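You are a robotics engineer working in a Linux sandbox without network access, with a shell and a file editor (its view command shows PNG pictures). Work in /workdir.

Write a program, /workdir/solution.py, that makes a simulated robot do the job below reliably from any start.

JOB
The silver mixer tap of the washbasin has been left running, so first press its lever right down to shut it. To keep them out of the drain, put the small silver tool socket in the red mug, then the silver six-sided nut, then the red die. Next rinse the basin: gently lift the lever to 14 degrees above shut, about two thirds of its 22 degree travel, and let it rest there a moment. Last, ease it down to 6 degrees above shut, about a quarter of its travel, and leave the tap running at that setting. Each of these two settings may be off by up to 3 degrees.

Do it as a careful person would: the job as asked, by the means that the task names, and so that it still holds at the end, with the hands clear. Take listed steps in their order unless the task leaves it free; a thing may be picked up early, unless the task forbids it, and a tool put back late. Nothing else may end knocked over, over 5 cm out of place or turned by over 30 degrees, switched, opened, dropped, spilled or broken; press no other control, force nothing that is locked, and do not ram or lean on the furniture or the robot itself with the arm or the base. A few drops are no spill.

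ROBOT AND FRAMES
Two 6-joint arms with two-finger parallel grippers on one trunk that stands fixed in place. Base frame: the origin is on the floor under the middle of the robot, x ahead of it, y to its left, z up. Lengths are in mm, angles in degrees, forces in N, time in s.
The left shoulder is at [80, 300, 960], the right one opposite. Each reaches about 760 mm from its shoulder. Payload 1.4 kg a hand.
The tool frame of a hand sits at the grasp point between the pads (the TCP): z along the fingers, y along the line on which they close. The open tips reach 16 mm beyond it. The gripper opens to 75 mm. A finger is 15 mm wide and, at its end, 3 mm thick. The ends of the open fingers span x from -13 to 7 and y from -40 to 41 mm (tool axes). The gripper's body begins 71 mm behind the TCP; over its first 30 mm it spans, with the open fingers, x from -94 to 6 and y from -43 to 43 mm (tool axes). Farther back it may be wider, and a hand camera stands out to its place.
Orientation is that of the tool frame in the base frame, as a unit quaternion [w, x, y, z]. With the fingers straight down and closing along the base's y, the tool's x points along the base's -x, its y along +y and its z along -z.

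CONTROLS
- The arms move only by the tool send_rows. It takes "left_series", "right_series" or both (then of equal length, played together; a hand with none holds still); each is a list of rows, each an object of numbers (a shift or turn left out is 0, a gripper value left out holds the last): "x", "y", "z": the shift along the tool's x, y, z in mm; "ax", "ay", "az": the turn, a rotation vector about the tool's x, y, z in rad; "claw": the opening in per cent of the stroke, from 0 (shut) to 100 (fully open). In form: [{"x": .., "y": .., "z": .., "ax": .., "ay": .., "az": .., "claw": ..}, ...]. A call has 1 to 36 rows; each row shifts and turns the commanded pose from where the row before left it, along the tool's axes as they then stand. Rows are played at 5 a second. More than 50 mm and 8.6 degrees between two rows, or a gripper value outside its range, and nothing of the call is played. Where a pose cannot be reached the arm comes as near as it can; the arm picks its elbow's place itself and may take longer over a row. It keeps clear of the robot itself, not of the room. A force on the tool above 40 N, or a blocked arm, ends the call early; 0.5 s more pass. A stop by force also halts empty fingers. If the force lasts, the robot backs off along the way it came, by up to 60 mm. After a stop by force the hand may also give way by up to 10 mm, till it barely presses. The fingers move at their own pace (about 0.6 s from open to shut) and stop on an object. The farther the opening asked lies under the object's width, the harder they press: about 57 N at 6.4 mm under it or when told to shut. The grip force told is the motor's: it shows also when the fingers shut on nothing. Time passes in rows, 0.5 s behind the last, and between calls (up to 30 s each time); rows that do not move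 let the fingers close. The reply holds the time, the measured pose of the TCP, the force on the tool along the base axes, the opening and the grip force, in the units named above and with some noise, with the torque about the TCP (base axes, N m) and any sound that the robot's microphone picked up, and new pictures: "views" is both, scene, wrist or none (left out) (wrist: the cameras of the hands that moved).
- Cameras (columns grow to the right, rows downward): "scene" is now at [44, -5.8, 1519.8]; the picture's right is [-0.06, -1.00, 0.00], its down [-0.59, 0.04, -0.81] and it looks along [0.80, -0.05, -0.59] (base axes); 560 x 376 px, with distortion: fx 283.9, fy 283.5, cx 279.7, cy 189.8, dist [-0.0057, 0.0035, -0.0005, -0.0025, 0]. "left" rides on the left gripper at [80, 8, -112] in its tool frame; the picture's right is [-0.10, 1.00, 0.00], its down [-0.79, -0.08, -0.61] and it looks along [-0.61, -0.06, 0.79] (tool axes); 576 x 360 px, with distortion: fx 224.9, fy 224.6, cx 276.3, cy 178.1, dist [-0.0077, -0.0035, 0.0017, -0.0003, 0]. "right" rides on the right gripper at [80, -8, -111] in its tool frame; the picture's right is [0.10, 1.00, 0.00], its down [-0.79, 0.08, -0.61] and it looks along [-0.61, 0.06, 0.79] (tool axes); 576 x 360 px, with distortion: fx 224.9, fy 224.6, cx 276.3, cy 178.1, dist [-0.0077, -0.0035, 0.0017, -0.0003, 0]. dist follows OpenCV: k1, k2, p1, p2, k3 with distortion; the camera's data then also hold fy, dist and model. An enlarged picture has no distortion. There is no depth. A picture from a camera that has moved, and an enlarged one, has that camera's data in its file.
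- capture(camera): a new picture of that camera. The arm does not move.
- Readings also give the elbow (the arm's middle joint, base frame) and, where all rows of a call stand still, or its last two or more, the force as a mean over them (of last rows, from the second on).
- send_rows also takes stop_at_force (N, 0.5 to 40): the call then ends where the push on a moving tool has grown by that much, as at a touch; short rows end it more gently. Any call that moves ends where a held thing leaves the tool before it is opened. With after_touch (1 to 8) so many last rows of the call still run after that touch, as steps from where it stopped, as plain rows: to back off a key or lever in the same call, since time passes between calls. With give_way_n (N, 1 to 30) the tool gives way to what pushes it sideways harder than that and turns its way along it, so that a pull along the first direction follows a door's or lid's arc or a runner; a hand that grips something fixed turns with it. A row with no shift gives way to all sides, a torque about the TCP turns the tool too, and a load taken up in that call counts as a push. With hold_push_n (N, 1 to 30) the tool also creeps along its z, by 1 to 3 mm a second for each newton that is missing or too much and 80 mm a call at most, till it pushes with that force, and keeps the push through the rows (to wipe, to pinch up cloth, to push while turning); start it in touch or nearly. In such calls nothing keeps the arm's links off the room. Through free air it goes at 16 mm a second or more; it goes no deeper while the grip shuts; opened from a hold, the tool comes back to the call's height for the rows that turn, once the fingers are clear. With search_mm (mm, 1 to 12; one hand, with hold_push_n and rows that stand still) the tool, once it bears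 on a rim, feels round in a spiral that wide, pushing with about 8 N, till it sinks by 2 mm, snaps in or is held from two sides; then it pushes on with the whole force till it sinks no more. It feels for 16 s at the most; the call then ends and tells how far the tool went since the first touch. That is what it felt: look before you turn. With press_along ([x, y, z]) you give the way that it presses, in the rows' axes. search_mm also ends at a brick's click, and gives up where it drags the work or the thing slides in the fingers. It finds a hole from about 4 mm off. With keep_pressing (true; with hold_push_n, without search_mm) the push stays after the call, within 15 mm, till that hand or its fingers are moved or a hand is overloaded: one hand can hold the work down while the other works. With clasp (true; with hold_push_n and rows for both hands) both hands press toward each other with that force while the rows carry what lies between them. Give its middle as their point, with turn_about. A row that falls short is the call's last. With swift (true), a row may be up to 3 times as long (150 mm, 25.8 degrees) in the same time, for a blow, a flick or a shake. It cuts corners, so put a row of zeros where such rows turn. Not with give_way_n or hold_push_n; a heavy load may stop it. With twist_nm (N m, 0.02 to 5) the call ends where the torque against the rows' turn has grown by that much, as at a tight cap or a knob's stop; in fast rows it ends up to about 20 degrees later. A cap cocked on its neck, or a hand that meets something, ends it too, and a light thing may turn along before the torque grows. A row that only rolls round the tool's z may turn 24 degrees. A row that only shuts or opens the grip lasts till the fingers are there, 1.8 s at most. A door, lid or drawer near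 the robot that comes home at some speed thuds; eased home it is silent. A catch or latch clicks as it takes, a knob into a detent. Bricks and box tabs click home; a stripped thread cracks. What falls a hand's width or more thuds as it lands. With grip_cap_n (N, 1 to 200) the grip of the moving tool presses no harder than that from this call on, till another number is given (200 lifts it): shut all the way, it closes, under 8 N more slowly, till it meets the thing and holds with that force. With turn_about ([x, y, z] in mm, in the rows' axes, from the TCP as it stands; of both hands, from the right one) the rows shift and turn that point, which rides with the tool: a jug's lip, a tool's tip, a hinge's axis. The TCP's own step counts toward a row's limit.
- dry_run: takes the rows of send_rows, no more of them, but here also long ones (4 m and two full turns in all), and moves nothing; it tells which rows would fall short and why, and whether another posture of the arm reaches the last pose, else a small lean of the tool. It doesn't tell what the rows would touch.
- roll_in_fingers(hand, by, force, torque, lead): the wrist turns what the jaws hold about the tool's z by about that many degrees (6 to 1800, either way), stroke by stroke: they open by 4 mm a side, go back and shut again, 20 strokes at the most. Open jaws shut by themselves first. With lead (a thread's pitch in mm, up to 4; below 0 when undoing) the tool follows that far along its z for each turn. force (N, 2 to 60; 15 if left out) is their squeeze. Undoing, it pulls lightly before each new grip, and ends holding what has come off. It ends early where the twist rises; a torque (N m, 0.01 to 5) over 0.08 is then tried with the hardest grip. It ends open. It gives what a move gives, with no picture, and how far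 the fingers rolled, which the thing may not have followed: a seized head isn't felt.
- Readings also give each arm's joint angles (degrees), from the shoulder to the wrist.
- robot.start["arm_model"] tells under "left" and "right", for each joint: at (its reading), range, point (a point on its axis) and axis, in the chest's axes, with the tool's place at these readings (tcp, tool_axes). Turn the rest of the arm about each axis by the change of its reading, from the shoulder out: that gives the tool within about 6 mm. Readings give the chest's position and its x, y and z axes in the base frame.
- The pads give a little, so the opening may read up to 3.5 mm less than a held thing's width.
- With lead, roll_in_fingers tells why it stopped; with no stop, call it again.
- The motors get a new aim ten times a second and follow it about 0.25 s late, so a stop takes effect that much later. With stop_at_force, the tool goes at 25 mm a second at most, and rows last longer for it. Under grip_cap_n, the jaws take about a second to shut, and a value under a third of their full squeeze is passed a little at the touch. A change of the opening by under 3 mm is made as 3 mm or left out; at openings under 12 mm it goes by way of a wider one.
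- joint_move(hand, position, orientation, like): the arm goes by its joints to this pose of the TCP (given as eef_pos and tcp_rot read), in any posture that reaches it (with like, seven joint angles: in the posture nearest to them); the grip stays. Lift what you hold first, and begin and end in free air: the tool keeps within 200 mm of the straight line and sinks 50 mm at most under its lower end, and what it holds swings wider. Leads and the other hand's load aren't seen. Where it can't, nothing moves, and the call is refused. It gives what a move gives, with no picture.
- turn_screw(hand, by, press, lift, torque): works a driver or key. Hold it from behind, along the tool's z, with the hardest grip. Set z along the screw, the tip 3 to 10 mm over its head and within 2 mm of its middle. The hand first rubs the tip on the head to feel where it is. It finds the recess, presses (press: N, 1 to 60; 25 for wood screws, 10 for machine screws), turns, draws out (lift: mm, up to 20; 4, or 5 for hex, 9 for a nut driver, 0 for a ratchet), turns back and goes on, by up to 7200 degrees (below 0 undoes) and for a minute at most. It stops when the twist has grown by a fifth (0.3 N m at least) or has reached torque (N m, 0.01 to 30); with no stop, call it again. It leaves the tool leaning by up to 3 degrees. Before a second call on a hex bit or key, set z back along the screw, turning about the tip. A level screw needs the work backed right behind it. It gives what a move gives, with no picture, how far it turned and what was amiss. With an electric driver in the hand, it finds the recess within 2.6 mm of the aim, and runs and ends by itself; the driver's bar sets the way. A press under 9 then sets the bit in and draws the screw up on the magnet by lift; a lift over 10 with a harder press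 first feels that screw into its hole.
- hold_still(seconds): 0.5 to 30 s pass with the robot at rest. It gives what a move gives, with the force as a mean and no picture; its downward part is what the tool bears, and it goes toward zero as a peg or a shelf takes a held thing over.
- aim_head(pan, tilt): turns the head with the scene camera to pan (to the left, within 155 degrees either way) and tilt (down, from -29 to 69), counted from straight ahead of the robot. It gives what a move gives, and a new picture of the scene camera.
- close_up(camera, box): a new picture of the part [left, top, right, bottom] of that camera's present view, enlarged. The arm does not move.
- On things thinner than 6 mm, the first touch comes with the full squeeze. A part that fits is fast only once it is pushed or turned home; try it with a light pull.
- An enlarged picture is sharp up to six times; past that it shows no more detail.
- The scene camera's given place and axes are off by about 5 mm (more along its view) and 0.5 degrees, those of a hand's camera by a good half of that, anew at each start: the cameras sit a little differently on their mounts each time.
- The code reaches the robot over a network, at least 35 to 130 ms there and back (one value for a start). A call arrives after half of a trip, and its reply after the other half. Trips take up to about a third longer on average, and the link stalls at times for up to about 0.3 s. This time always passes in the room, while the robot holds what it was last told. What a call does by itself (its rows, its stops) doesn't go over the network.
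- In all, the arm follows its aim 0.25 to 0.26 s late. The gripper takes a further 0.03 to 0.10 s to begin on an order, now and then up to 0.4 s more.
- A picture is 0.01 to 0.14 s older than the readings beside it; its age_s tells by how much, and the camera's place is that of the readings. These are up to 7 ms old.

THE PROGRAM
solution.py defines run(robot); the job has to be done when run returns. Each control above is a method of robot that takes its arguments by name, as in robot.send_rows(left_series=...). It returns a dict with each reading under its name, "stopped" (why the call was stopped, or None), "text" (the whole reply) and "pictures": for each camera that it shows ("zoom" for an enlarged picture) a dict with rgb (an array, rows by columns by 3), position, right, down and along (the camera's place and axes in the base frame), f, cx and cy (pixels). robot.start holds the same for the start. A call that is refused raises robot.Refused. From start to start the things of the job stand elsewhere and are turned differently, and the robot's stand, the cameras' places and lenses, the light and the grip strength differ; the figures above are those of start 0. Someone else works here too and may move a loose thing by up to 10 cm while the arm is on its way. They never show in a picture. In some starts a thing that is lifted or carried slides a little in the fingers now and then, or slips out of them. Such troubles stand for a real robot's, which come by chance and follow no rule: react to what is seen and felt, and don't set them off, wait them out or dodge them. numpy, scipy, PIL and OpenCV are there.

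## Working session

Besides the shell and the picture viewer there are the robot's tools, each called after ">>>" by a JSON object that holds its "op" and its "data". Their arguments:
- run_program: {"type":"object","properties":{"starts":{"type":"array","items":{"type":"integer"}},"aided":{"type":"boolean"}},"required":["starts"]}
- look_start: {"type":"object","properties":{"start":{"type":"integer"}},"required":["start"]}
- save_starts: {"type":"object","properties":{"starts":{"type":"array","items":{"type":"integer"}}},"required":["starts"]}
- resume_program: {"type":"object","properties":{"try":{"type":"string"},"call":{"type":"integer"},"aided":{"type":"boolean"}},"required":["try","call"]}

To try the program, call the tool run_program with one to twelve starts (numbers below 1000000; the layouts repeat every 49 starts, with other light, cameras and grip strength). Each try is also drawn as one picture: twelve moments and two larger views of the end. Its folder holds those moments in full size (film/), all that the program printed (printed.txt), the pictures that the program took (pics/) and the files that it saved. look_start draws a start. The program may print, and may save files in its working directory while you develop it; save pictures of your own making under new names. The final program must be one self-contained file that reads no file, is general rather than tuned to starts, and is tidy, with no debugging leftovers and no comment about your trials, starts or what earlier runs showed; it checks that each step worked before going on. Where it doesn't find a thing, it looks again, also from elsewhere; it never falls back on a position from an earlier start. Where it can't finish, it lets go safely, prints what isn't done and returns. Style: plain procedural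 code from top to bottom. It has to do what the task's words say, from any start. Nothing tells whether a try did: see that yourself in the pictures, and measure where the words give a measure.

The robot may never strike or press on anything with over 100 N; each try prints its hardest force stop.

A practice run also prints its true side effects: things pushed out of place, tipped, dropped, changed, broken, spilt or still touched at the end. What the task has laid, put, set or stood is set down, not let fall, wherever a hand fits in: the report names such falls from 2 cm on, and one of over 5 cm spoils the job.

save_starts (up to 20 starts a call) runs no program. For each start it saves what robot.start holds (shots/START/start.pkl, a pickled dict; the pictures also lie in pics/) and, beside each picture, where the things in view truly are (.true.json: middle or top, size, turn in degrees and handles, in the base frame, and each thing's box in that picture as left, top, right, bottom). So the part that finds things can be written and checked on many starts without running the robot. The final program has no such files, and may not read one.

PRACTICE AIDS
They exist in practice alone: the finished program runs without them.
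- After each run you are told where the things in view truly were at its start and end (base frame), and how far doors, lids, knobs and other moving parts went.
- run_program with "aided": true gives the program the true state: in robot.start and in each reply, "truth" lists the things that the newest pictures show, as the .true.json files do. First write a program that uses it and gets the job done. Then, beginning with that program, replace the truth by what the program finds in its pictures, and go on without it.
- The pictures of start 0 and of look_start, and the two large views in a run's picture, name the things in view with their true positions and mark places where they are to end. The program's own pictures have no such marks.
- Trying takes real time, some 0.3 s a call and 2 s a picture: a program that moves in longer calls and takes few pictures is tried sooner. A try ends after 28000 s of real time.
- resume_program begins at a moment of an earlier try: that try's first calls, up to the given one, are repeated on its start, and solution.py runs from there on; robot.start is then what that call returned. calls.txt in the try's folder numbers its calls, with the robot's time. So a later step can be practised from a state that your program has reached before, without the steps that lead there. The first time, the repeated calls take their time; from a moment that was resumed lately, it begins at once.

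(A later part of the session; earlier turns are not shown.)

View /workdir/dev/m0.png

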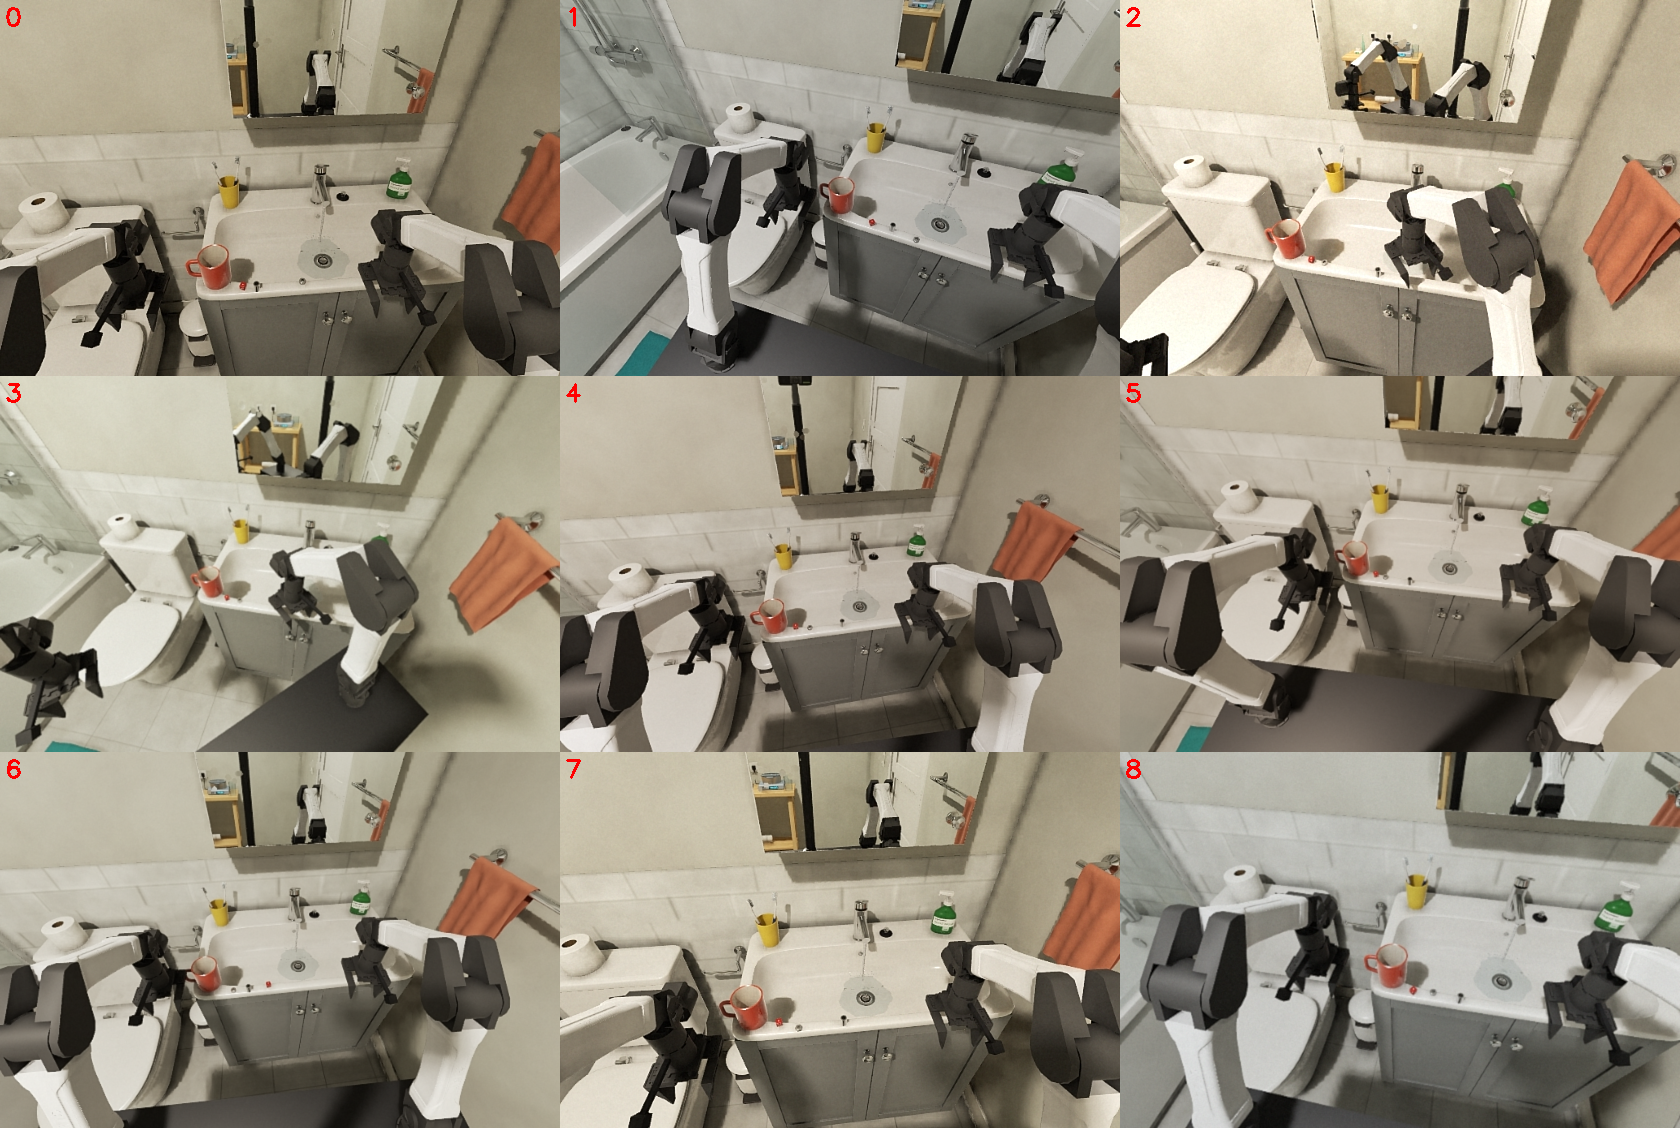

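View /workdir/dev/m9.png

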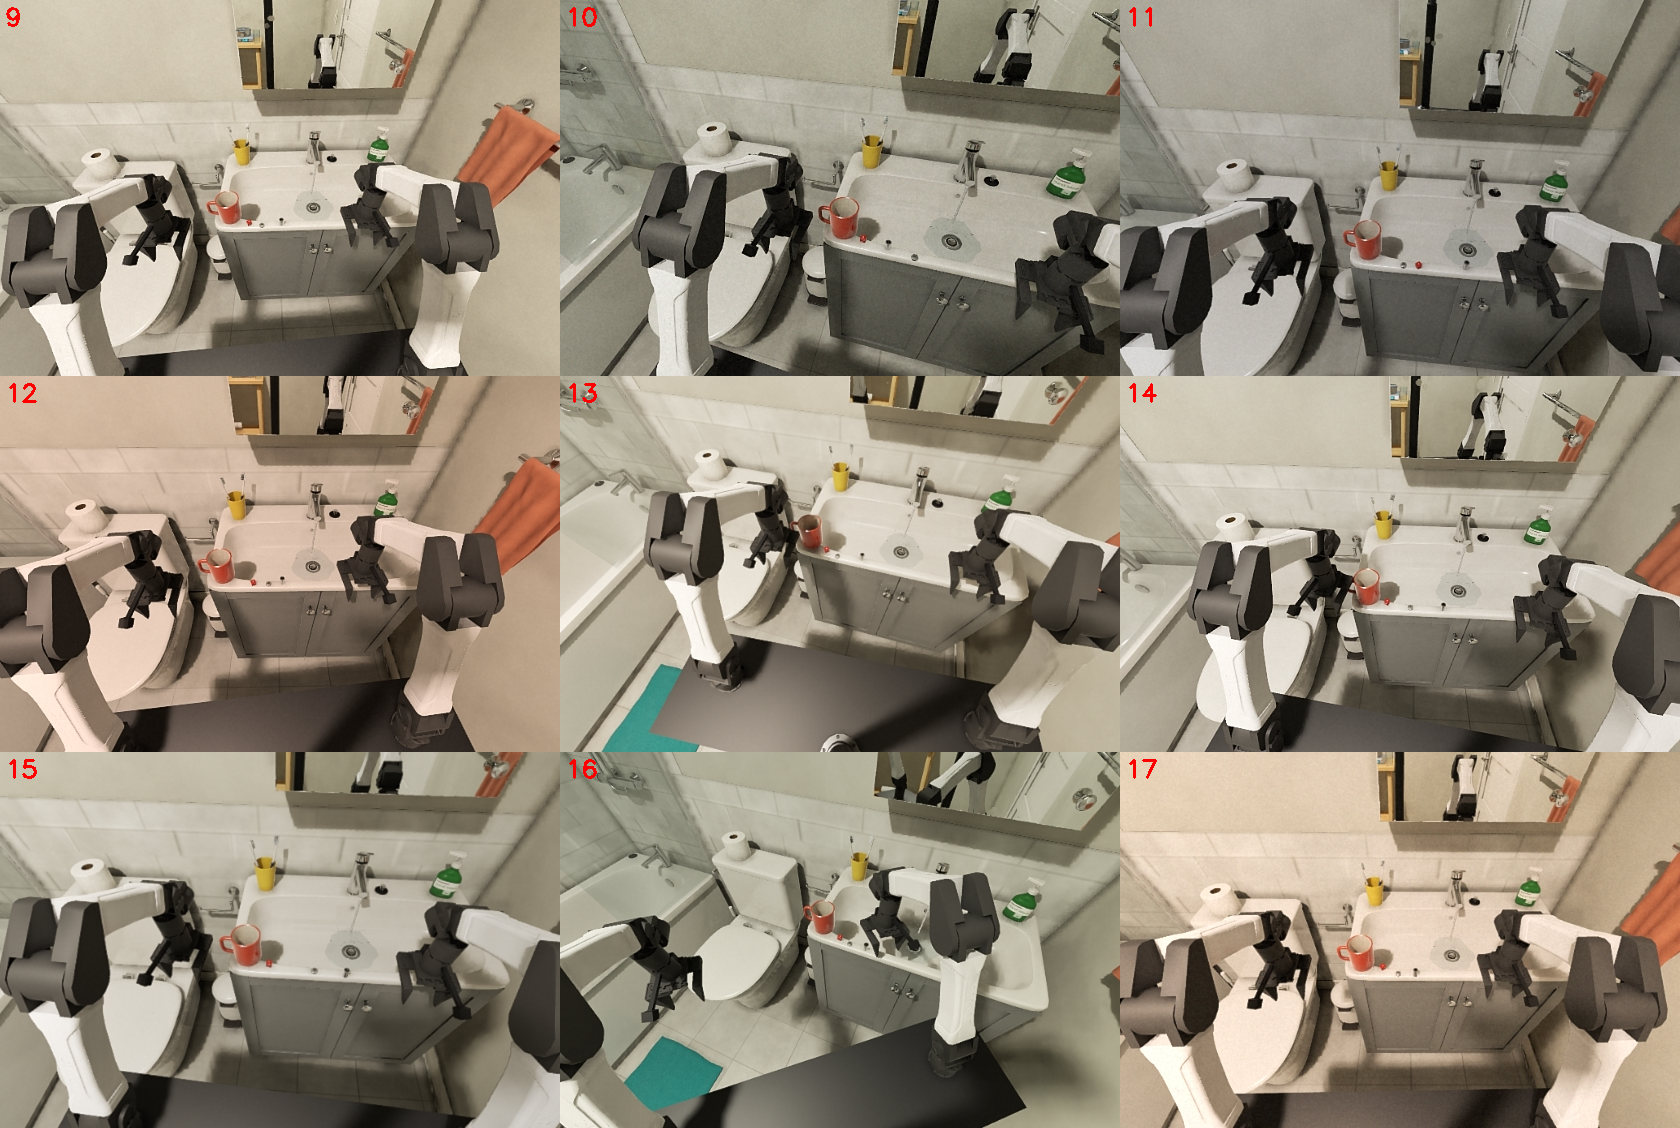

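```bash
cd /workdir; ls; ls runs
```

```text
dev
pics
runs
shots
start0
002_start1
```

```bash
cd /workdir; cat > solution.py <<'E'
import numpy as np, json
from scipy.spatial.transform import Rotation as Rot
def proj(p,P):
    d=np.array(P,float)-p['position']
    z=d@p['along']
    return np.array([p['cx']+p['f']*(d@p['right'])/z,p['cy']+p['f']*(d@p['down'])/z])
def run(robot):
    s=robot.start
    print(s.keys()); print(s['truth'])
    sc=s['pictures']['scene']
    def zoom(P,w):
        u,v=proj(sc,P)
        r=robot.close_up(camera='scene',box=[int(u-w/2),int(v-w/3),int(u+w/2),int(v+w/3)])
        z=r['pictures']['zoom']; print({k:(v if k!='rgb' else v.shape) for k,v in z.items()}); print(r.keys()); print(r['text'])
    zoom([850,-200,950],90)
    zoom([520,100,880],120)
    zoom([500,-40,860],90)
    zoom([397,-300,950],180)
    zoom([397,300,950],180)
    r=robot.send_rows(right_series=[{'z':-40,'claw':0}]*3+[{}]*3,left_series=[{'z':-40,'claw':25}]*3+[{}]*3,views='both')
    print(r['text'])
    r=robot.send_rows(right_series=[{'ay':0.13}]*12+[{}]*3,views='both')
    print(r['text'])
E
```

```text
(no output)
```

>>> {"op": "run_program", "data": {"starts": [0], "aided": true}}

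```text
start 0: the program ran to its end; ended at 4 s after 7 calls; force stops 0; side effects: none; picture: runs/004_start0/film.png
truly, at the start (base frame, mm): tap lever middle [859.0, -200.0, 1001.0], turned to 20.0 degrees (shut 0.0, open 22.0); socket middle [499.0, 25.0, 863.0], turned -17.0 degrees; mug middle [540.0, 151.0, 898.0], turned 91.0 degrees; nut middle [514.0, -100.0, 854.0], turned -92.0 degrees; dice middle [507.0, 61.0, 858.0], turned 157.0 degrees
truly, at the end (base frame, mm): tap lever middle [859.0, -200.0, 1001.0], turned to 20.0 degrees (shut 0.0, open 22.0); socket middle [499.0, 25.0, 863.0], turned -17.0 degrees; mug middle [540.0, 151.0, 898.0], turned 91.0 degrees; nut middle [514.0, -100.0, 854.0], turned -92.0 degrees; dice middle [507.0, 61.0, 858.0], turned 157.0 degrees; guest towel middle [523.0, -672.0, 1114.0], its own corners [[451.0, -684.0, 987.0], [610.0, -686.0, 993.0], [590.0, -659.0, 991.0], [431.0, -663.0, 1000.0]], 7% lying open
truly, parts that move: tap lever turns from 0 (shut) to 22 (open) degrees: 20 at the start, 20 to 20 on the way, 20 at the end
: -141.5, 'age_s': 0.044, 'rgb': (375, 560, 3)}
dict_keys(['stopped', 'text', '3.08 times; it has an f, cx and cy of its own', 'truth', 'pictures'])
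3.08 times; it has an f, cx and cy of its own
{'position': array([  44. ,   -5.8, 1519.8]), 'right': array([-0.0642, -0.9979,  0.    ]), 'down': array([-0.591 ,  0.038 , -0.8058]), 'along': array([ 0.8041, -0.0518, -0.5922]), 'f': 884.3, 'cx': 759.9, 'cy': -194.0, 'age_s': 0.027, 'rgb': (375, 560, 3)}
dict_keys(['stopped', 'text', '3.11 times; it has an f, cx and cy of its own', 'truth', 'pictures'])
3.11 times; it has an f, cx and cy of its own
time_s: 2.6
left_eef_pos: [394.6, 298.1, 1003.3]
left_tcp_rot: [-0.002, 0.004, 1.0, -0.003]
left_ft_force: [-3.0, -1.2, -2.7]
left_mean force: [-3.4, -0.88, -1.86]
left_wrist_torque: [0.0, -0.04, 0.04]
left_gripper_width: 18.4
left_grasp_force: 0.0
left_joint angles: [0.2, 25.0, 0.0, 68.8, 86.5, 89.6, -0.3]
left_elbow: [190.8, 300.1, 1199.0]
right_eef_pos: [396.1, -298.3, 1003.2]
right_tcp_rot: [-0.002, -0.003, 1.0, 0.004]
right_ft_force: [-4.3, -0.3, -3.1]
right_mean force: [-4.72, -0.21, -2.36]
right_wrist_torque: [0.04, -0.02, 0.03]
right_gripper_width: 0.0
right_grasp_force: 40.4
right_joint angles: [0.2, 25.3, 0.0, 68.2, 86.7, 89.6, -0.2]
right_elbow: [192.9, -300.0, 1199.1]
left joints allow a turn about the tool's z of: [120.0, -120.0]
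right joints allow a turn about the tool's z of: [120.0, -120.0]
chest position: [-0.1, -0.0, 960.1]
chest axes: [[1.0, 0.0, 0.0], [0.0, 1.0, 0.0], [0.0, 0.0, 1.0]]
head pan, tilt: [-3.7, 36.3]
time_s: 3.5
left_eef_pos: [394.6, 298.1, 1003.3]
left_tcp_rot: [-0.002, 0.004, 1.0, -0.003]
left_ft_force: [-2.2, -1.2, -3.0]
left_wrist_torque: [0.02, -0.04, 0.08]
left_gripper_width: 18.4
left_grasp_force: 0.1
left_joint angles: [0.2, 25.0, 0.0, 68.8, 86.5, 89.6, -0.3]
left_elbow: [190.8, 300.1, 1199.0]
right_eef_pos: [396.0, -298.4, 1004.9]
right_tcp_rot: [-0.004, -0.003, 1.0, 0.004]
right_ft_force: [-5.3, 0.4, -2.6]
right_wrist_torque: [0.03, -0.04, 0.02]
right_gripper_width: 0.0
right_grasp_force: 40.9
right_joint angles: [0.1, 25.6, 0.0, 67.5, 87.4, 89.6, -0.2]
right_elbow: [194.1, -300.0, 1197.9]
right hand out of reach, approached as far as the arm can: row 1 (row 1: joint 4 at its end (1 is at the shoulder); short by 1.0 mm and 7.0 degrees)
right joints allow a turn about the tool's z of: [120.0, -120.0]
chest position: [-0.1, -0.0, 960.1]
chest axes: [[1.0, 0.0, 0.0], [0.0, 1.0, 0.0], [0.0, 0.0, 1.0]]
head pan, tilt: [-3.7, 36.3]
```

```bash
cd /workdir; ls -R runs/004_start0; cat runs/004_start0/calls.txt; head -c 2500 runs/004_start0/printed.txt; cat > dev/tile.py <<'E'
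import sys,cv2,numpy as np
# usage: tile.py out cols scale files...
out,cols,sc=sys.argv[1],int(sys.argv[2]),float(sys.argv[3])
ims=[]
for f in sys.argv[4:]:
    im=cv2.imread(f); im=cv2.resize(im,None,fx=sc,fy=sc,interpolation=cv2.INTER_CUBIC if sc>1 else cv2.INTER_AREA)
    cv2.putText(im,'/'.join(f.split('/')[-3::2])[:-4],(3,14),0,0.45,(255,0,0),1); ims.append(im)
H=max(i.shape[0] for i in ims);W=max(i.shape[1] for i in ims)
rows=-(-len(ims)//cols); m=np.zeros((rows*H,cols*W,3),np.uint8)
for k,i in enumerate(ims): m[k//cols*H:k//cols*H+i.shape[0],k%cols*W:k%cols*W+i.shape[1]]=i
cv2.imwrite(out,m)
E
python3 dev/tile.py dev/t.png 3 1 $(ls runs/004_start0/pics/*.png | tail -n +4)
```

```text
runs/004_start0:
calls.txt
film
film.png
pics
printed.txt
solution.py

runs/004_start0/film:
00_0s.png
01_0s.png
02_3s.png
03_3s.png
04_3s.png
05_3s.png
06_3s.png
07_3s.png
08_3s.png
09_3s.png
10_4s.png
11_4s.png

runs/004_start0/pics:
000_left.json
000_left.png
000_right.json
000_right.png
000_scene.json
000_scene.png
001_zoom.json
001_zoom.png
002_zoom.json
002_zoom.png
003_zoom.json
003_zoom.png
004_zoom.json
004_zoom.png
005_zoom.json
005_zoom.png
006_left.json
006_left.png
006_right.json
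006_right.png
006_scene.json
006_scene.png
007_right.json
007_right.png
007_scene.json
007_scene.png
1 0.1 s close_up
2 0.3 s close_up
3 0.4 s close_up
4 0.6 s close_up
5 0.7 s close_up
6 2.6 s send_rows
7 3.5 s send_rows
dict_keys(['stopped', 'text', 'time_s', 'left_eef_pos', 'left_tcp_rot', 'left_ft_force', 'left_wrist_torque', 'left_gripper_width', 'left_grasp_force', 'left_joint angles', 'left_elbow', 'right_eef_pos', 'right_tcp_rot', 'right_ft_force', 'right_wrist_torque', 'right_gripper_width', 'right_grasp_force', 'right_joint angles', 'right_elbow', 'chest position', 'chest axes', 'head pan, tilt', 'truth', 'pictures', 'arm_model'])
[{'name': 'tap lever', 'centre': [859.0, -200.0, 1001.0], 'handles': [[811.0, -201.0, 1037.0]], 'moves': 'turns', 'axis': [-0.02, 1.0, 0.0], 'pivot': [873.0, -200.0, 985.0], 'now': 20.0, 'shut_open': [0.0, 22.0]}, {'name': 'socket', 'centre': [499.0, 25.0, 863.0], 'size': [17.0, 17.0, 26.0], 'yaw': -17.0, 'tilt': 0, 'foot_top_z': [850.0, 876.0]}, {'name': 'mug', 'centre': [540.0, 151.0, 898.0], 'size': [117.0, 78.0, 95.0], 'yaw': 91.0, 'tilt': 0, 'foot_top_z': [850.0, 945.0], 'handles': [[538.0, 203.0, 904.0]]}, {'name': 'nut', 'centre': [514.0, -100.0, 854.0], 'size': [19.0, 16.0, 8.0], 'yaw': -92.0, 'tilt': 0, 'foot_top_z': [850.0, 858.0]}, {'name': 'dice', 'centre': [507.0, 61.0, 858.0], 'size': [16.0, 16.0, 16.0], 'yaw': 157.0, 'tilt': 0, 'foot_top_z': [850.0, 866.0]}]
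{'position': array([  44. ,   -5.8, 1519.8]), 'right': array([-0.0642, -0.9979,  0.    ]), 'down': array([-0.591 ,  0.038 , -0.8058]), 'along': array([ 0.8041, -0.0518, -0.5922]), 'f': 1760.5, 'cx': 29.2, 'cy': 236.0, 'age_s': 0.053, 'rgb': (375, 560, 3)}
dict_keys(['stopped', 'text', '6.20 times; it has an f, cx and cy of its own', 'truth', 'pictures'])
6.20 times; it has an f, cx and cy of its own
{'position': array([  44. ,   -5.8, 1519.8]), 'right': array([-0.0642, -0.9979,  0.    ]), 'down': array([-0.591 ,  0.038 , -0.8058]), 'along': array([ 0.8041, -0.0518, -0.5922]), 'f': 1325.1, 'cx': 520.4, 'cy': -229.9, 'age_s': 0.049, 'rgb': (375, 560, 3)}
dict_keys(['stopped', 'text', '4.67 times; it has an f, cx and cy of its own', 'truth', 'pictures'])
4.67 times; it has an f, cx and cy of its own
{'position': array([  44. ,   -5.8, 1519.8]), 'right': array([-0.0642, -0.9979,  0.    ]), 'down': array([-0.591 ,  0.038 , -0.8058]), 'along': array([ 0.8041, -0.0518, -0.5922]), 'f': 1762.1, 'cx': 270.8, 'cy': -417.6, 'age_s': 0.055, 'rgb': (375, 560, 3)}
dict_keys(['stopped', 'text', '6.21 times; it has an f, cx and cy of its own', 'truth', 'pictures'])
6.21 times; it has an f, cx and cy of its own
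{'position': array([  44. ,   -5.8, 1519.8]), 'right': array([-0.0642, -0.99
```

View /workdir/dev/t.png

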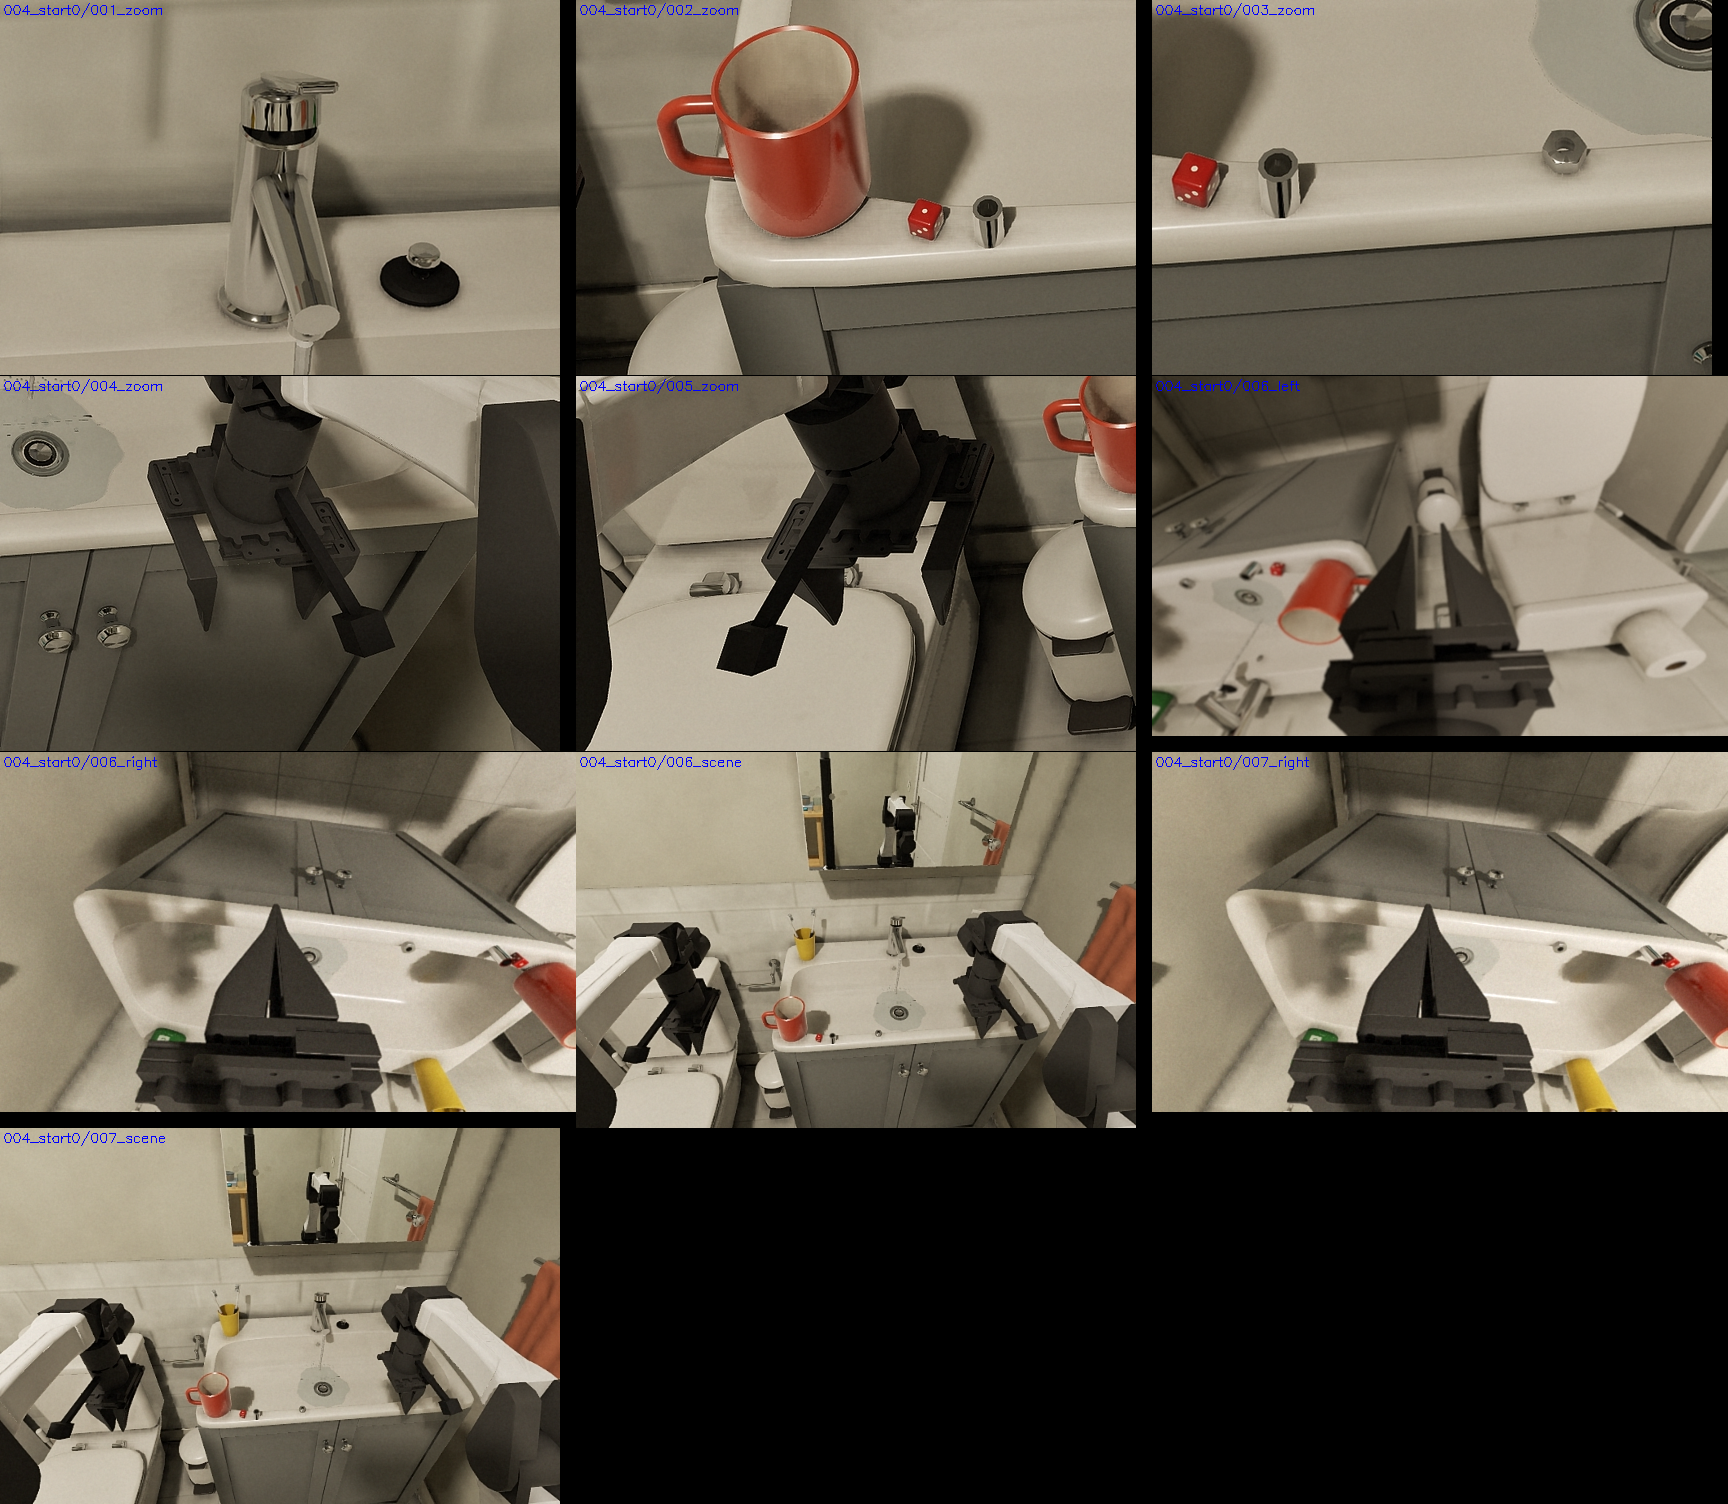

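```bash
cd /workdir; cat > dev/lib.py <<'E'
import numpy as np, pickle, cv2
from scipy.spatial.transform import Rotation as Rot
from scipy.optimize import least_squares
def unit(v): v=np.asarray(v,float); return v/np.linalg.norm(v)
def rv(v): return Rot.from_rotvec(v).as_matrix()
def q2R(q): return Rot.from_quat([q[1],q[2],q[3],q[0]]).as_matrix()
def R2q(R): x,y,z,w=Rot.from_matrix(R).as_quat(); return [float(w),float(x),float(y),float(z)]
def logR(R): return Rot.from_matrix(R).as_rotvec()
def proj(p,P):
    d=np.asarray(P,float)-p['position']
    z=d@p['along']; x=d@p['right']/z; y=d@p['down']/z
    if 'dist' in p:
        k1,k2,p1,p2,k3=p['dist']; r2=x*x+y*y; s=1+k1*r2+k2*r2*r2+k3*r2**3
        x,y=x*s+2*p1*x*y+p2*(r2+2*x*x),y*s+p1*(r2+2*y*y)+2*p2*x*y
    return np.stack([p['cx']+p['f']*x,p['cy']+p.get('fy',p['f'])*y],-1)
def fk(m,q,chest=np.array([0,0,960.])):
    R=np.eye(3); t=np.zeros(3); ax=[];pt=[]
    for a,p,q0,qi in zip(m['axis'],m['point'],m['at'],q):
        a=np.array(a,float);p=np.array(p,float)
        ax.append(R@a);pt.append(R@p+t+chest)
        Ri=rv(a*np.radians(qi-q0)); t=R@(p-Ri@p)+t; R=R@Ri
    return R@np.array(m['tcp'])+t+chest, R@np.array(m['tool_axes']).T, np.array(ax),np.array(pt)
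def ik(m,P,R,q0=None):
    q=np.array(m['at'] if q0 is None else q0,float); lo,hi=np.array(m['range']).T
    for i in range(80):
        p,Rc,ax,pt=fk(m,q)
        e=np.r_[P-p,200*logR(R@Rc.T)]
        if np.linalg.norm(e)<0.05: break
        J=np.vstack([np.cross(ax,p-pt).T,200*ax.T])
        dq=np.degrees(np.linalg.solve(J.T@J+25*np.eye(7),J.T@e))
        dq*=min(1,15/np.abs(dq).max())
        q=np.clip(q+dq,lo,hi)
    return q,np.linalg.norm(e)
def toolR(az,tilt,roll=0):
    R0=np.diag([-1.,1,-1])
    return rv([0,0,np.radians(az)])@rv([0,-np.radians(tilt),0])@R0@rv([0,0,np.radians(roll)])
class Rec:
    def __init__(s,robot):
        s.r=robot; s.log=[('start',{},robot.start)]; s.start=robot.start; s.last=dict(robot.start); s.Refused=robot.Refused
    def __getattr__(s,n):
        def f(**k):
            o=getattr(s.r,n)(**k); s.log.append((n,k,o)); s.last.update(o); return o
        return f
    def save(s): pickle.dump(s.log,open('log.pkl','wb'))
def pose(robot,h): return np.array(robot.last[h+'_eef_pos']),q2R(robot.last[h+'_tcp_rot'])
def rows_to(p0,R0,p1,R1,step=40,astep=7.5,**kw):
    w=logR(R0.T@R1); n=int(max(1,np.ceil(np.linalg.norm(p1-p0)/step),np.ceil(np.degrees(np.linalg.norm(w))/astep)))
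    rows=[];R=R0
    for i in range(n):
        d=R.T@(p1-p0)/n
        rows.append(dict(x=float(d[0]),y=float(d[1]),z=float(d[2]),ax=float(w[0]/n),ay=float(w[1]/n),az=float(w[2]/n),**kw)); R=R@rv(w/n)
    return rows
def go(robot,h,p,R,step=40,views='none',claw=None,**kw):
    p0,R0=pose(robot,h); rows=rows_to(p0,R0,np.array(p,float),R,step)
    if claw is not None: rows[0]['claw']=claw
    o=robot.send_rows(**{h+'_series':rows+[{}]},views=views,**kw)
    p1,R1=pose(robot,h)
    print('go',h,np.round(p,1),'err',np.round(p1-p,1),np.round(np.degrees(logR(R1@R.T)),1),'F',o[h+'_ft_force'],o['stopped'],[l for l in o['text'].split('\n') if 'reach' in l])
    return o
def zoom(robot,cam,pic,P,w):
    u,v=proj(pic,P); H,W=pic['rgb'].shape[:2]; h=w*H/W
    l=int(np.clip(u-w/2,0,W-w));t=int(np.clip(v-h/2,0,H-h))
    return robot.close_up(camera=cam,box=[l,t,int(l+w),int(t+h)])['pictures']['zoom']
E
cat > dev/reach.py <<'E'
import sys; sys.path.insert(0,'dev')
from lib import *
import json
for s in range(30):
    d=pickle.load(open(f'shots/{s}/start.pkl','rb'))
    t={}
    for c in ['left','right','scene']:
        for th in json.load(open(f'shots/{s}/pics/000_{c}.true.json'))['things']: t[th['name']]=th
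    out=f'{s:2d} '
    for n,z in (('mug',965),('socket',875),('nut',866),('dice',866)):
        if n not in t: continue
        out+=n+' '
        for h,y in (('left',300),('right',-300)):
            P=np.array(t[n]['centre']);P[2]=z
            az=np.degrees(np.arctan2(P[1]-y,P[0]-60)); r=np.hypot(P[1]-y,P[0]-60)
            best=None
            for tilt in range(0,95,5):
                a=np.radians(tilt); j=np.array([r-20+44*np.cos(a)-240*np.sin(a),z-960+44*np.sin(a)+240*np.cos(a)])
                if np.linalg.norm(j)<511: best=tilt;break
            out+=f'{h[0]}{r:.0f}/{best} '
    P=np.array(t['tap lever']['handles'][0]); out+=' tap %.0f'%np.hypot(np.hypot(P[0]-60,P[1]+300)-20,P[2]-960)
    print(out)
E
python3 dev/reach.py
cat > dev/e1.py <<'E'
def run(robot):
    robot=Rec(robot)
    try: main(robot)
    finally: robot.save()
def main(robot):
    T={t['name']:t for t in robot.start['truth']}
    h='right'
    go(robot,h,[420,-300,1000],toolR(0,30))
    for i in range(3):
        o=robot.send_rows(right_series=[{}]*2); print(o['right_eef_pos'],o['right_tcp_rot'])
    for i in range(8):
        o=robot.send_rows(right_series=[{'y':1}]); print(o['right_eef_pos'],o['right_ft_force'])
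    for i in range(8):
        o=robot.send_rows(right_series=[{'y':-1}]); print(o['right_eef_pos'],o['right_ft_force'])
    H=np.array(T['tap lever']['handles'][0])
    az=np.degrees(np.arctan2(H[1]+300,H[0]-60)); u=np.array([np.cos(np.radians(az)),np.sin(np.radians(az)),0])
    for back,roll,dz in ((150,0,0),(70,0,0),(70,90,0),(70,-90,0)):
        P=H-back*u+[0,0,dz]
        if roll==-90: go(robot,h,P,toolR(az,85,0))
        go(robot,h,P,toolR(az,85,roll),claw=30)
        o=go(robot,h,P,toolR(az,85,roll),views='both')
        zoom(robot,'right',o['pictures']['right'],H+[30,0,-30],200)
        zoom(robot,'scene',o['pictures']['scene'],H+[-50,0,-30],130)
    go(robot,h,H-200*u,toolR(az,85,0))
    go(robot,'left',[450,250,1050],toolR(0,40))
    for P,R in (([600,100,1080],toolR(-20,85,0)),([650,50,1040],toolR(-20,85,90)),):
        o=go(robot,'left',P,R,views='both')
        zoom(robot,'left',o['pictures']['left'],H+[30,0,-30],140)
E
cat dev/lib.py dev/e1.py > solution.py
```

```text
 0 mug l503/20 r659/55 socket l518/15 r546/20 nut l605/35 r496/10 dice l507/15 r575/30  tap 742
 1 mug l487/20 r685/60 socket l520/15 r522/15 nut l553/25 r467/5 dice l490/10 r563/25  tap 704
 2 mug l709/70 r705/65 socket l664/50 r431/0 nut l660/50 r573/30 dice l664/50 r608/35  tap 623
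 3 mug l678/60 r593/40 socket l667/50 r349/0 dice l645/45 r505/10  tap 550
 4 mug l475/15 r666/55 socket l569/25 r495/10 nut l503/10 r556/25 dice l487/10 r593/30  tap 734
 5 mug l450/10 r692/65 socket l485/10 r518/15 nut l455/0 r583/30 dice l446/0 r611/35  tap 708
 6 mug l457/10 r680/60 socket l472/5 r543/20 nut l451/0 r581/30 dice l519/15 r511/15  tap 723
 7 mug l461/10 r701/65 socket l541/20 r507/15 nut l469/5 r572/25 dice l464/0 r621/40  tap 745
 8 mug l464/10 r626/45 socket l536/20 r468/5 nut l502/10 r516/15 dice l466/5 r542/20  tap 699
 9 mug l528/25 r676/60 socket l576/30 r520/15 nut l534/20 r554/25 dice l523/15 r590/30  tap 741
10 mug l493/20 r687/60 socket l525/15 r567/25 nut l554/25 r514/15 dice l498/10 r616/35  tap 754
11 mug l531/25 r661/55 socket l659/50 r469/5 nut l540/20 r543/20 dice l564/25 r518/15  tap 731
12 mug l514/25 r665/55 socket l571/30 r496/10 nut l540/20 r517/15 dice l518/15 r552/25  tap 708
13 mug l487/20 r717/70 socket l513/15 r539/20 nut l467/5 r590/30 dice l469/5 r632/40  tap 713
14 mug l440/5 r669/55 socket l550/25 r490/10 nut l480/5 r540/20 dice l449/0 r596/35  tap 740
15 mug l461/10 r647/50 socket l593/35 r449/0 nut l536/20 r490/10 dice l471/5 r573/30  tap 721
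16 mug l680/60 r563/35 socket l667/50 r389/0 nut l652/45 r431/0 dice l655/45 r469/5  tap 562
17 mug l510/25 r643/50 socket l563/25 r492/10 nut l531/20 r522/15 dice l525/15 r571/25  tap 725
18 mug l512/25 r690/60 socket l553/25 r516/15 nut l515/15 r564/25 dice l510/15 r603/35  tap 737
19 mug l461/10 r701/65 socket l505/15 r546/20 nut l480/5 r589/30 dice l465/0 r632/40  tap 752
20 mug l468/15 r699/65 socket l531/20 r518/15 nut l487/10 r587/30 dice l458/0 r612/35  tap 748
21 mug l494/20 r628/50 socket l560/25 r460/0 nut l509/15 r509/15 dice l529/20 r490/10  tap 687
22 mug l525/25 r623/45 socket l568/25 r482/5 nut l594/30 r454/0 dice l541/20 r496/10  tap 690
23 mug l432/5 r672/60 socket l513/15 r497/10 nut l488/10 r516/15 dice l443/0 r587/30  tap 739
24 mug l530/25 r647/50 socket l557/25 r532/20 nut l602/35 r499/10 dice l539/20 r564/25  tap 726
25 mug l501/20 r680/60 socket l532/20 r545/20 nut l523/15 r570/25 dice l498/10 r581/30  tap 739
26 mug l510/25 r624/45 socket l618/40 r447/0 nut l563/25 r496/10 dice l511/15 r542/20  tap 714
27 mug l506/20 r676/60 socket l551/25 r512/15 nut l534/20 r541/20 dice l503/10 r588/30  tap 714
28 mug l563/35 r619/45 socket l632/40 r471/5 nut l598/35 r516/15 dice l577/30 r538/20  tap 720
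29 mug l552/30 r639/50 socket l599/35 r514/15 nut l580/30 r533/20 dice l556/25 r545/20  tap 724
```

>>> {"op": "run_program", "data": {"starts": [0], "aided": true}}

```text
start 0: the program ran to its end; ended at 49 s after 43 calls; force stops 0; side effects: none; picture: runs/005_start0/film.png
truly, at the start (base frame, mm): tap lever middle [859.0, -200.0, 1001.0], turned to 20.0 degrees (shut 0.0, open 22.0); socket middle [499.0, 25.0, 863.0], turned -17.0 degrees; mug middle [540.0, 151.0, 898.0], turned 91.0 degrees; nut middle [514.0, -100.0, 854.0], turned -92.0 degrees; dice middle [507.0, 61.0, 858.0], turned 157.0 degrees
truly, at the end (base frame, mm): tap lever middle [859.0, -200.0, 1001.0], turned to 20.0 degrees (shut 0.0, open 22.0); socket middle [499.0, 25.0, 863.0], turned -17.0 degrees; mug middle [540.0, 151.0, 898.0], turned 91.0 degrees; nut middle [514.0, -100.0, 854.0], turned -92.0 degrees; dice middle [507.0, 61.0, 858.0], turned 157.0 degrees; toothbrush middle [856.0, 143.0, 948.0], turned 120.0 degrees; toothbrush middle [876.0, 98.0, 948.0], turned -64.0 degrees; plastic cup middle [865.0, 120.0, 900.0], turned -89.0 degrees; plug middle [878.0, -300.0, 863.0], turned -89.0 degrees; soap dispenser pump middle [883.0, -500.0, 1008.0], slid to -0.0 (shut 0.0, open 13.0); soap dispenser middle [880.0, -510.0, 918.0], turned -109.0 degrees
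truly, parts that move: tap lever turns from 0 (shut) to 22 (open) degrees: 20 at the start, 20 to 20 on the way, 20 at the end; soap dispenser pump slides from 0 (shut) to 13 (open) mm: -0 at the start, -0 to -0 on the way, -0 at the end
go right [ 420 -300 1000] err [-1.   0.4 -3.5] [0.  0.8 0. ] F [2.1, -0.2, 0.5] None []
[419.0, -299.6, 996.4] [0.252, 0.0, 0.968, 0.0]
[419.0, -299.6, 996.4] [0.252, 0.0, 0.968, 0.0]
[419.0, -299.6, 996.4] [0.252, 0.0, 0.968, 0.0]
[419.0, -299.4, 996.4] [0.5, -2.0, -1.3]
[418.9, -298.1, 996.5] [0.2, -0.8, -0.3]
[419.2, -296.8, 996.4] [-0.7, -0.3, -0.5]
[419.2, -296.6, 996.4] [0.4, -1.3, -0.9]
[419.0, -295.4, 996.5] [-0.2, -1.2, -2.1]
[418.9, -294.0, 996.4] [-0.6, -1.5, -2.5]
[419.1, -293.6, 996.7] [5.0, -1.5, 2.2]
[419.7, -291.9, 997.1] [2.5, -1.1, 1.5]
[419.7, -292.8, 997.1] [2.7, -0.5, 1.7]
[419.8, -293.2, 997.1] [3.0, -0.6, 0.5]
[419.8, -293.6, 996.9] [2.9, 0.0, 2.0]
[419.8, -294.1, 996.9] [2.9, 0.5, 1.7]
[419.9, -295.1, 997.2] [4.5, 1.1, 0.6]
[419.8, -295.7, 997.0] [2.5, 0.1, 0.6]
[420.0, -297.0, 997.2] [2.5, 1.1, 0.0]
[419.8, -298.1, 996.9] [2.3, 0.4, 1.0]
go right [ 662.3 -220.6 1037. ] err [-2.6 -4.   7.9] [ 0.4 -0.1 -0.1] F [-5.4, -1.5, 0.1] None []
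go right [ 662.3 -220.6 1037. ] err [0.4 1.4 0.6] [ 0.1 -0.3  0.4] F [-3.0, -1.6, -0.4] None []
go right [ 741.6 -210.1 1037. ] err [-0.6  1.2  6.5] [ 0.1 -0.9  0.3] F [-9.6, -0.7, -0.8] None []
go right [ 741.6 -210.1 1037. ] err [ 0.6 -0.6 -1.9] [-0.   0.  -0.2] F [0.6, 0.1, 0.1] None []
go right [ 741.6 -210.1 1037. ] err [0.5 3.  2.2] [-1.   0.   0.1] F [-0.6, 0.3, 1.5] None []
go right [ 741.6 -210.1 1037. ] err [-0.1 -0.3  1.2] [ 0.2 -0.1  0. ] F [1.6, 1.1, 1.1] None []
go right [ 741.6 -210.1 1037. ] err [  0.5  -2.7 -24.5] [0.8 2.1 0.2] F [-1.1, -1.4, -1.7] None []
go right [ 741.6 -210.1 1037. ] err [ 0.1 -0.6 17.4] [ 0.1 -1.7 -0.4] F [3.6, 0.5, 1.2] None []
go right [ 741.6 -210.1 1037. ] err [-0.9 -0.5  8.4] [-0.  -0.7 -0.2] F [-0.3, -1.0, 1.6] None []
go right [ 612.7 -227.1 1037. ] err [  1.5   2.  -14.8] [-0.8  1.7  0.4] F [4.5, 1.6, -1.1] None []
go left [ 450  250 1050] err [-1.7  2.8 -4.8] [ 0.   1.  -0.1] F [1.7, 0.1, -0.2] None []
go left [ 600  100 1080] err [-2.5  1.4  3.3] [ 0.  -0.2  0.8] F [-4.6, 2.7, -1.5] None []
go left [ 650   50 1040] err [ 1.5 -0.4  5.3] [-0.1 -0.4 -0.7] F [-5.2, 3.1, 0.0] None []
```

```bash
cd /workdir; ls runs/005_start0 ; ls runs/005_start0/pics/*.png | xargs -n1 basename | tr '\n' ' '; cd runs/005_start0/pics; python3 ../../../dev/tile.py ../../../dev/t.png 3 1 $(ls $PWD/*_zoom.png) $(ls $PWD/*_right.png | tail -n 3 | head -n 2)
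```

```text
calls.txt
film
film.png
log.pkl
pics
printed.txt
solution.py
000_left.png 000_right.png 000_scene.png 025_right.png 025_scene.png 026_zoom.png 027_zoom.png 029_right.png 029_scene.png 030_zoom.png 031_zoom.png 033_right.png 033_scene.png 034_zoom.png 035_zoom.png 039_right.png 039_scene.png 040_zoom.png 041_zoom.png 045_left.png 045_scene.png 046_zoom.png 047_left.png 047_scene.png 048_zoom.png 
```

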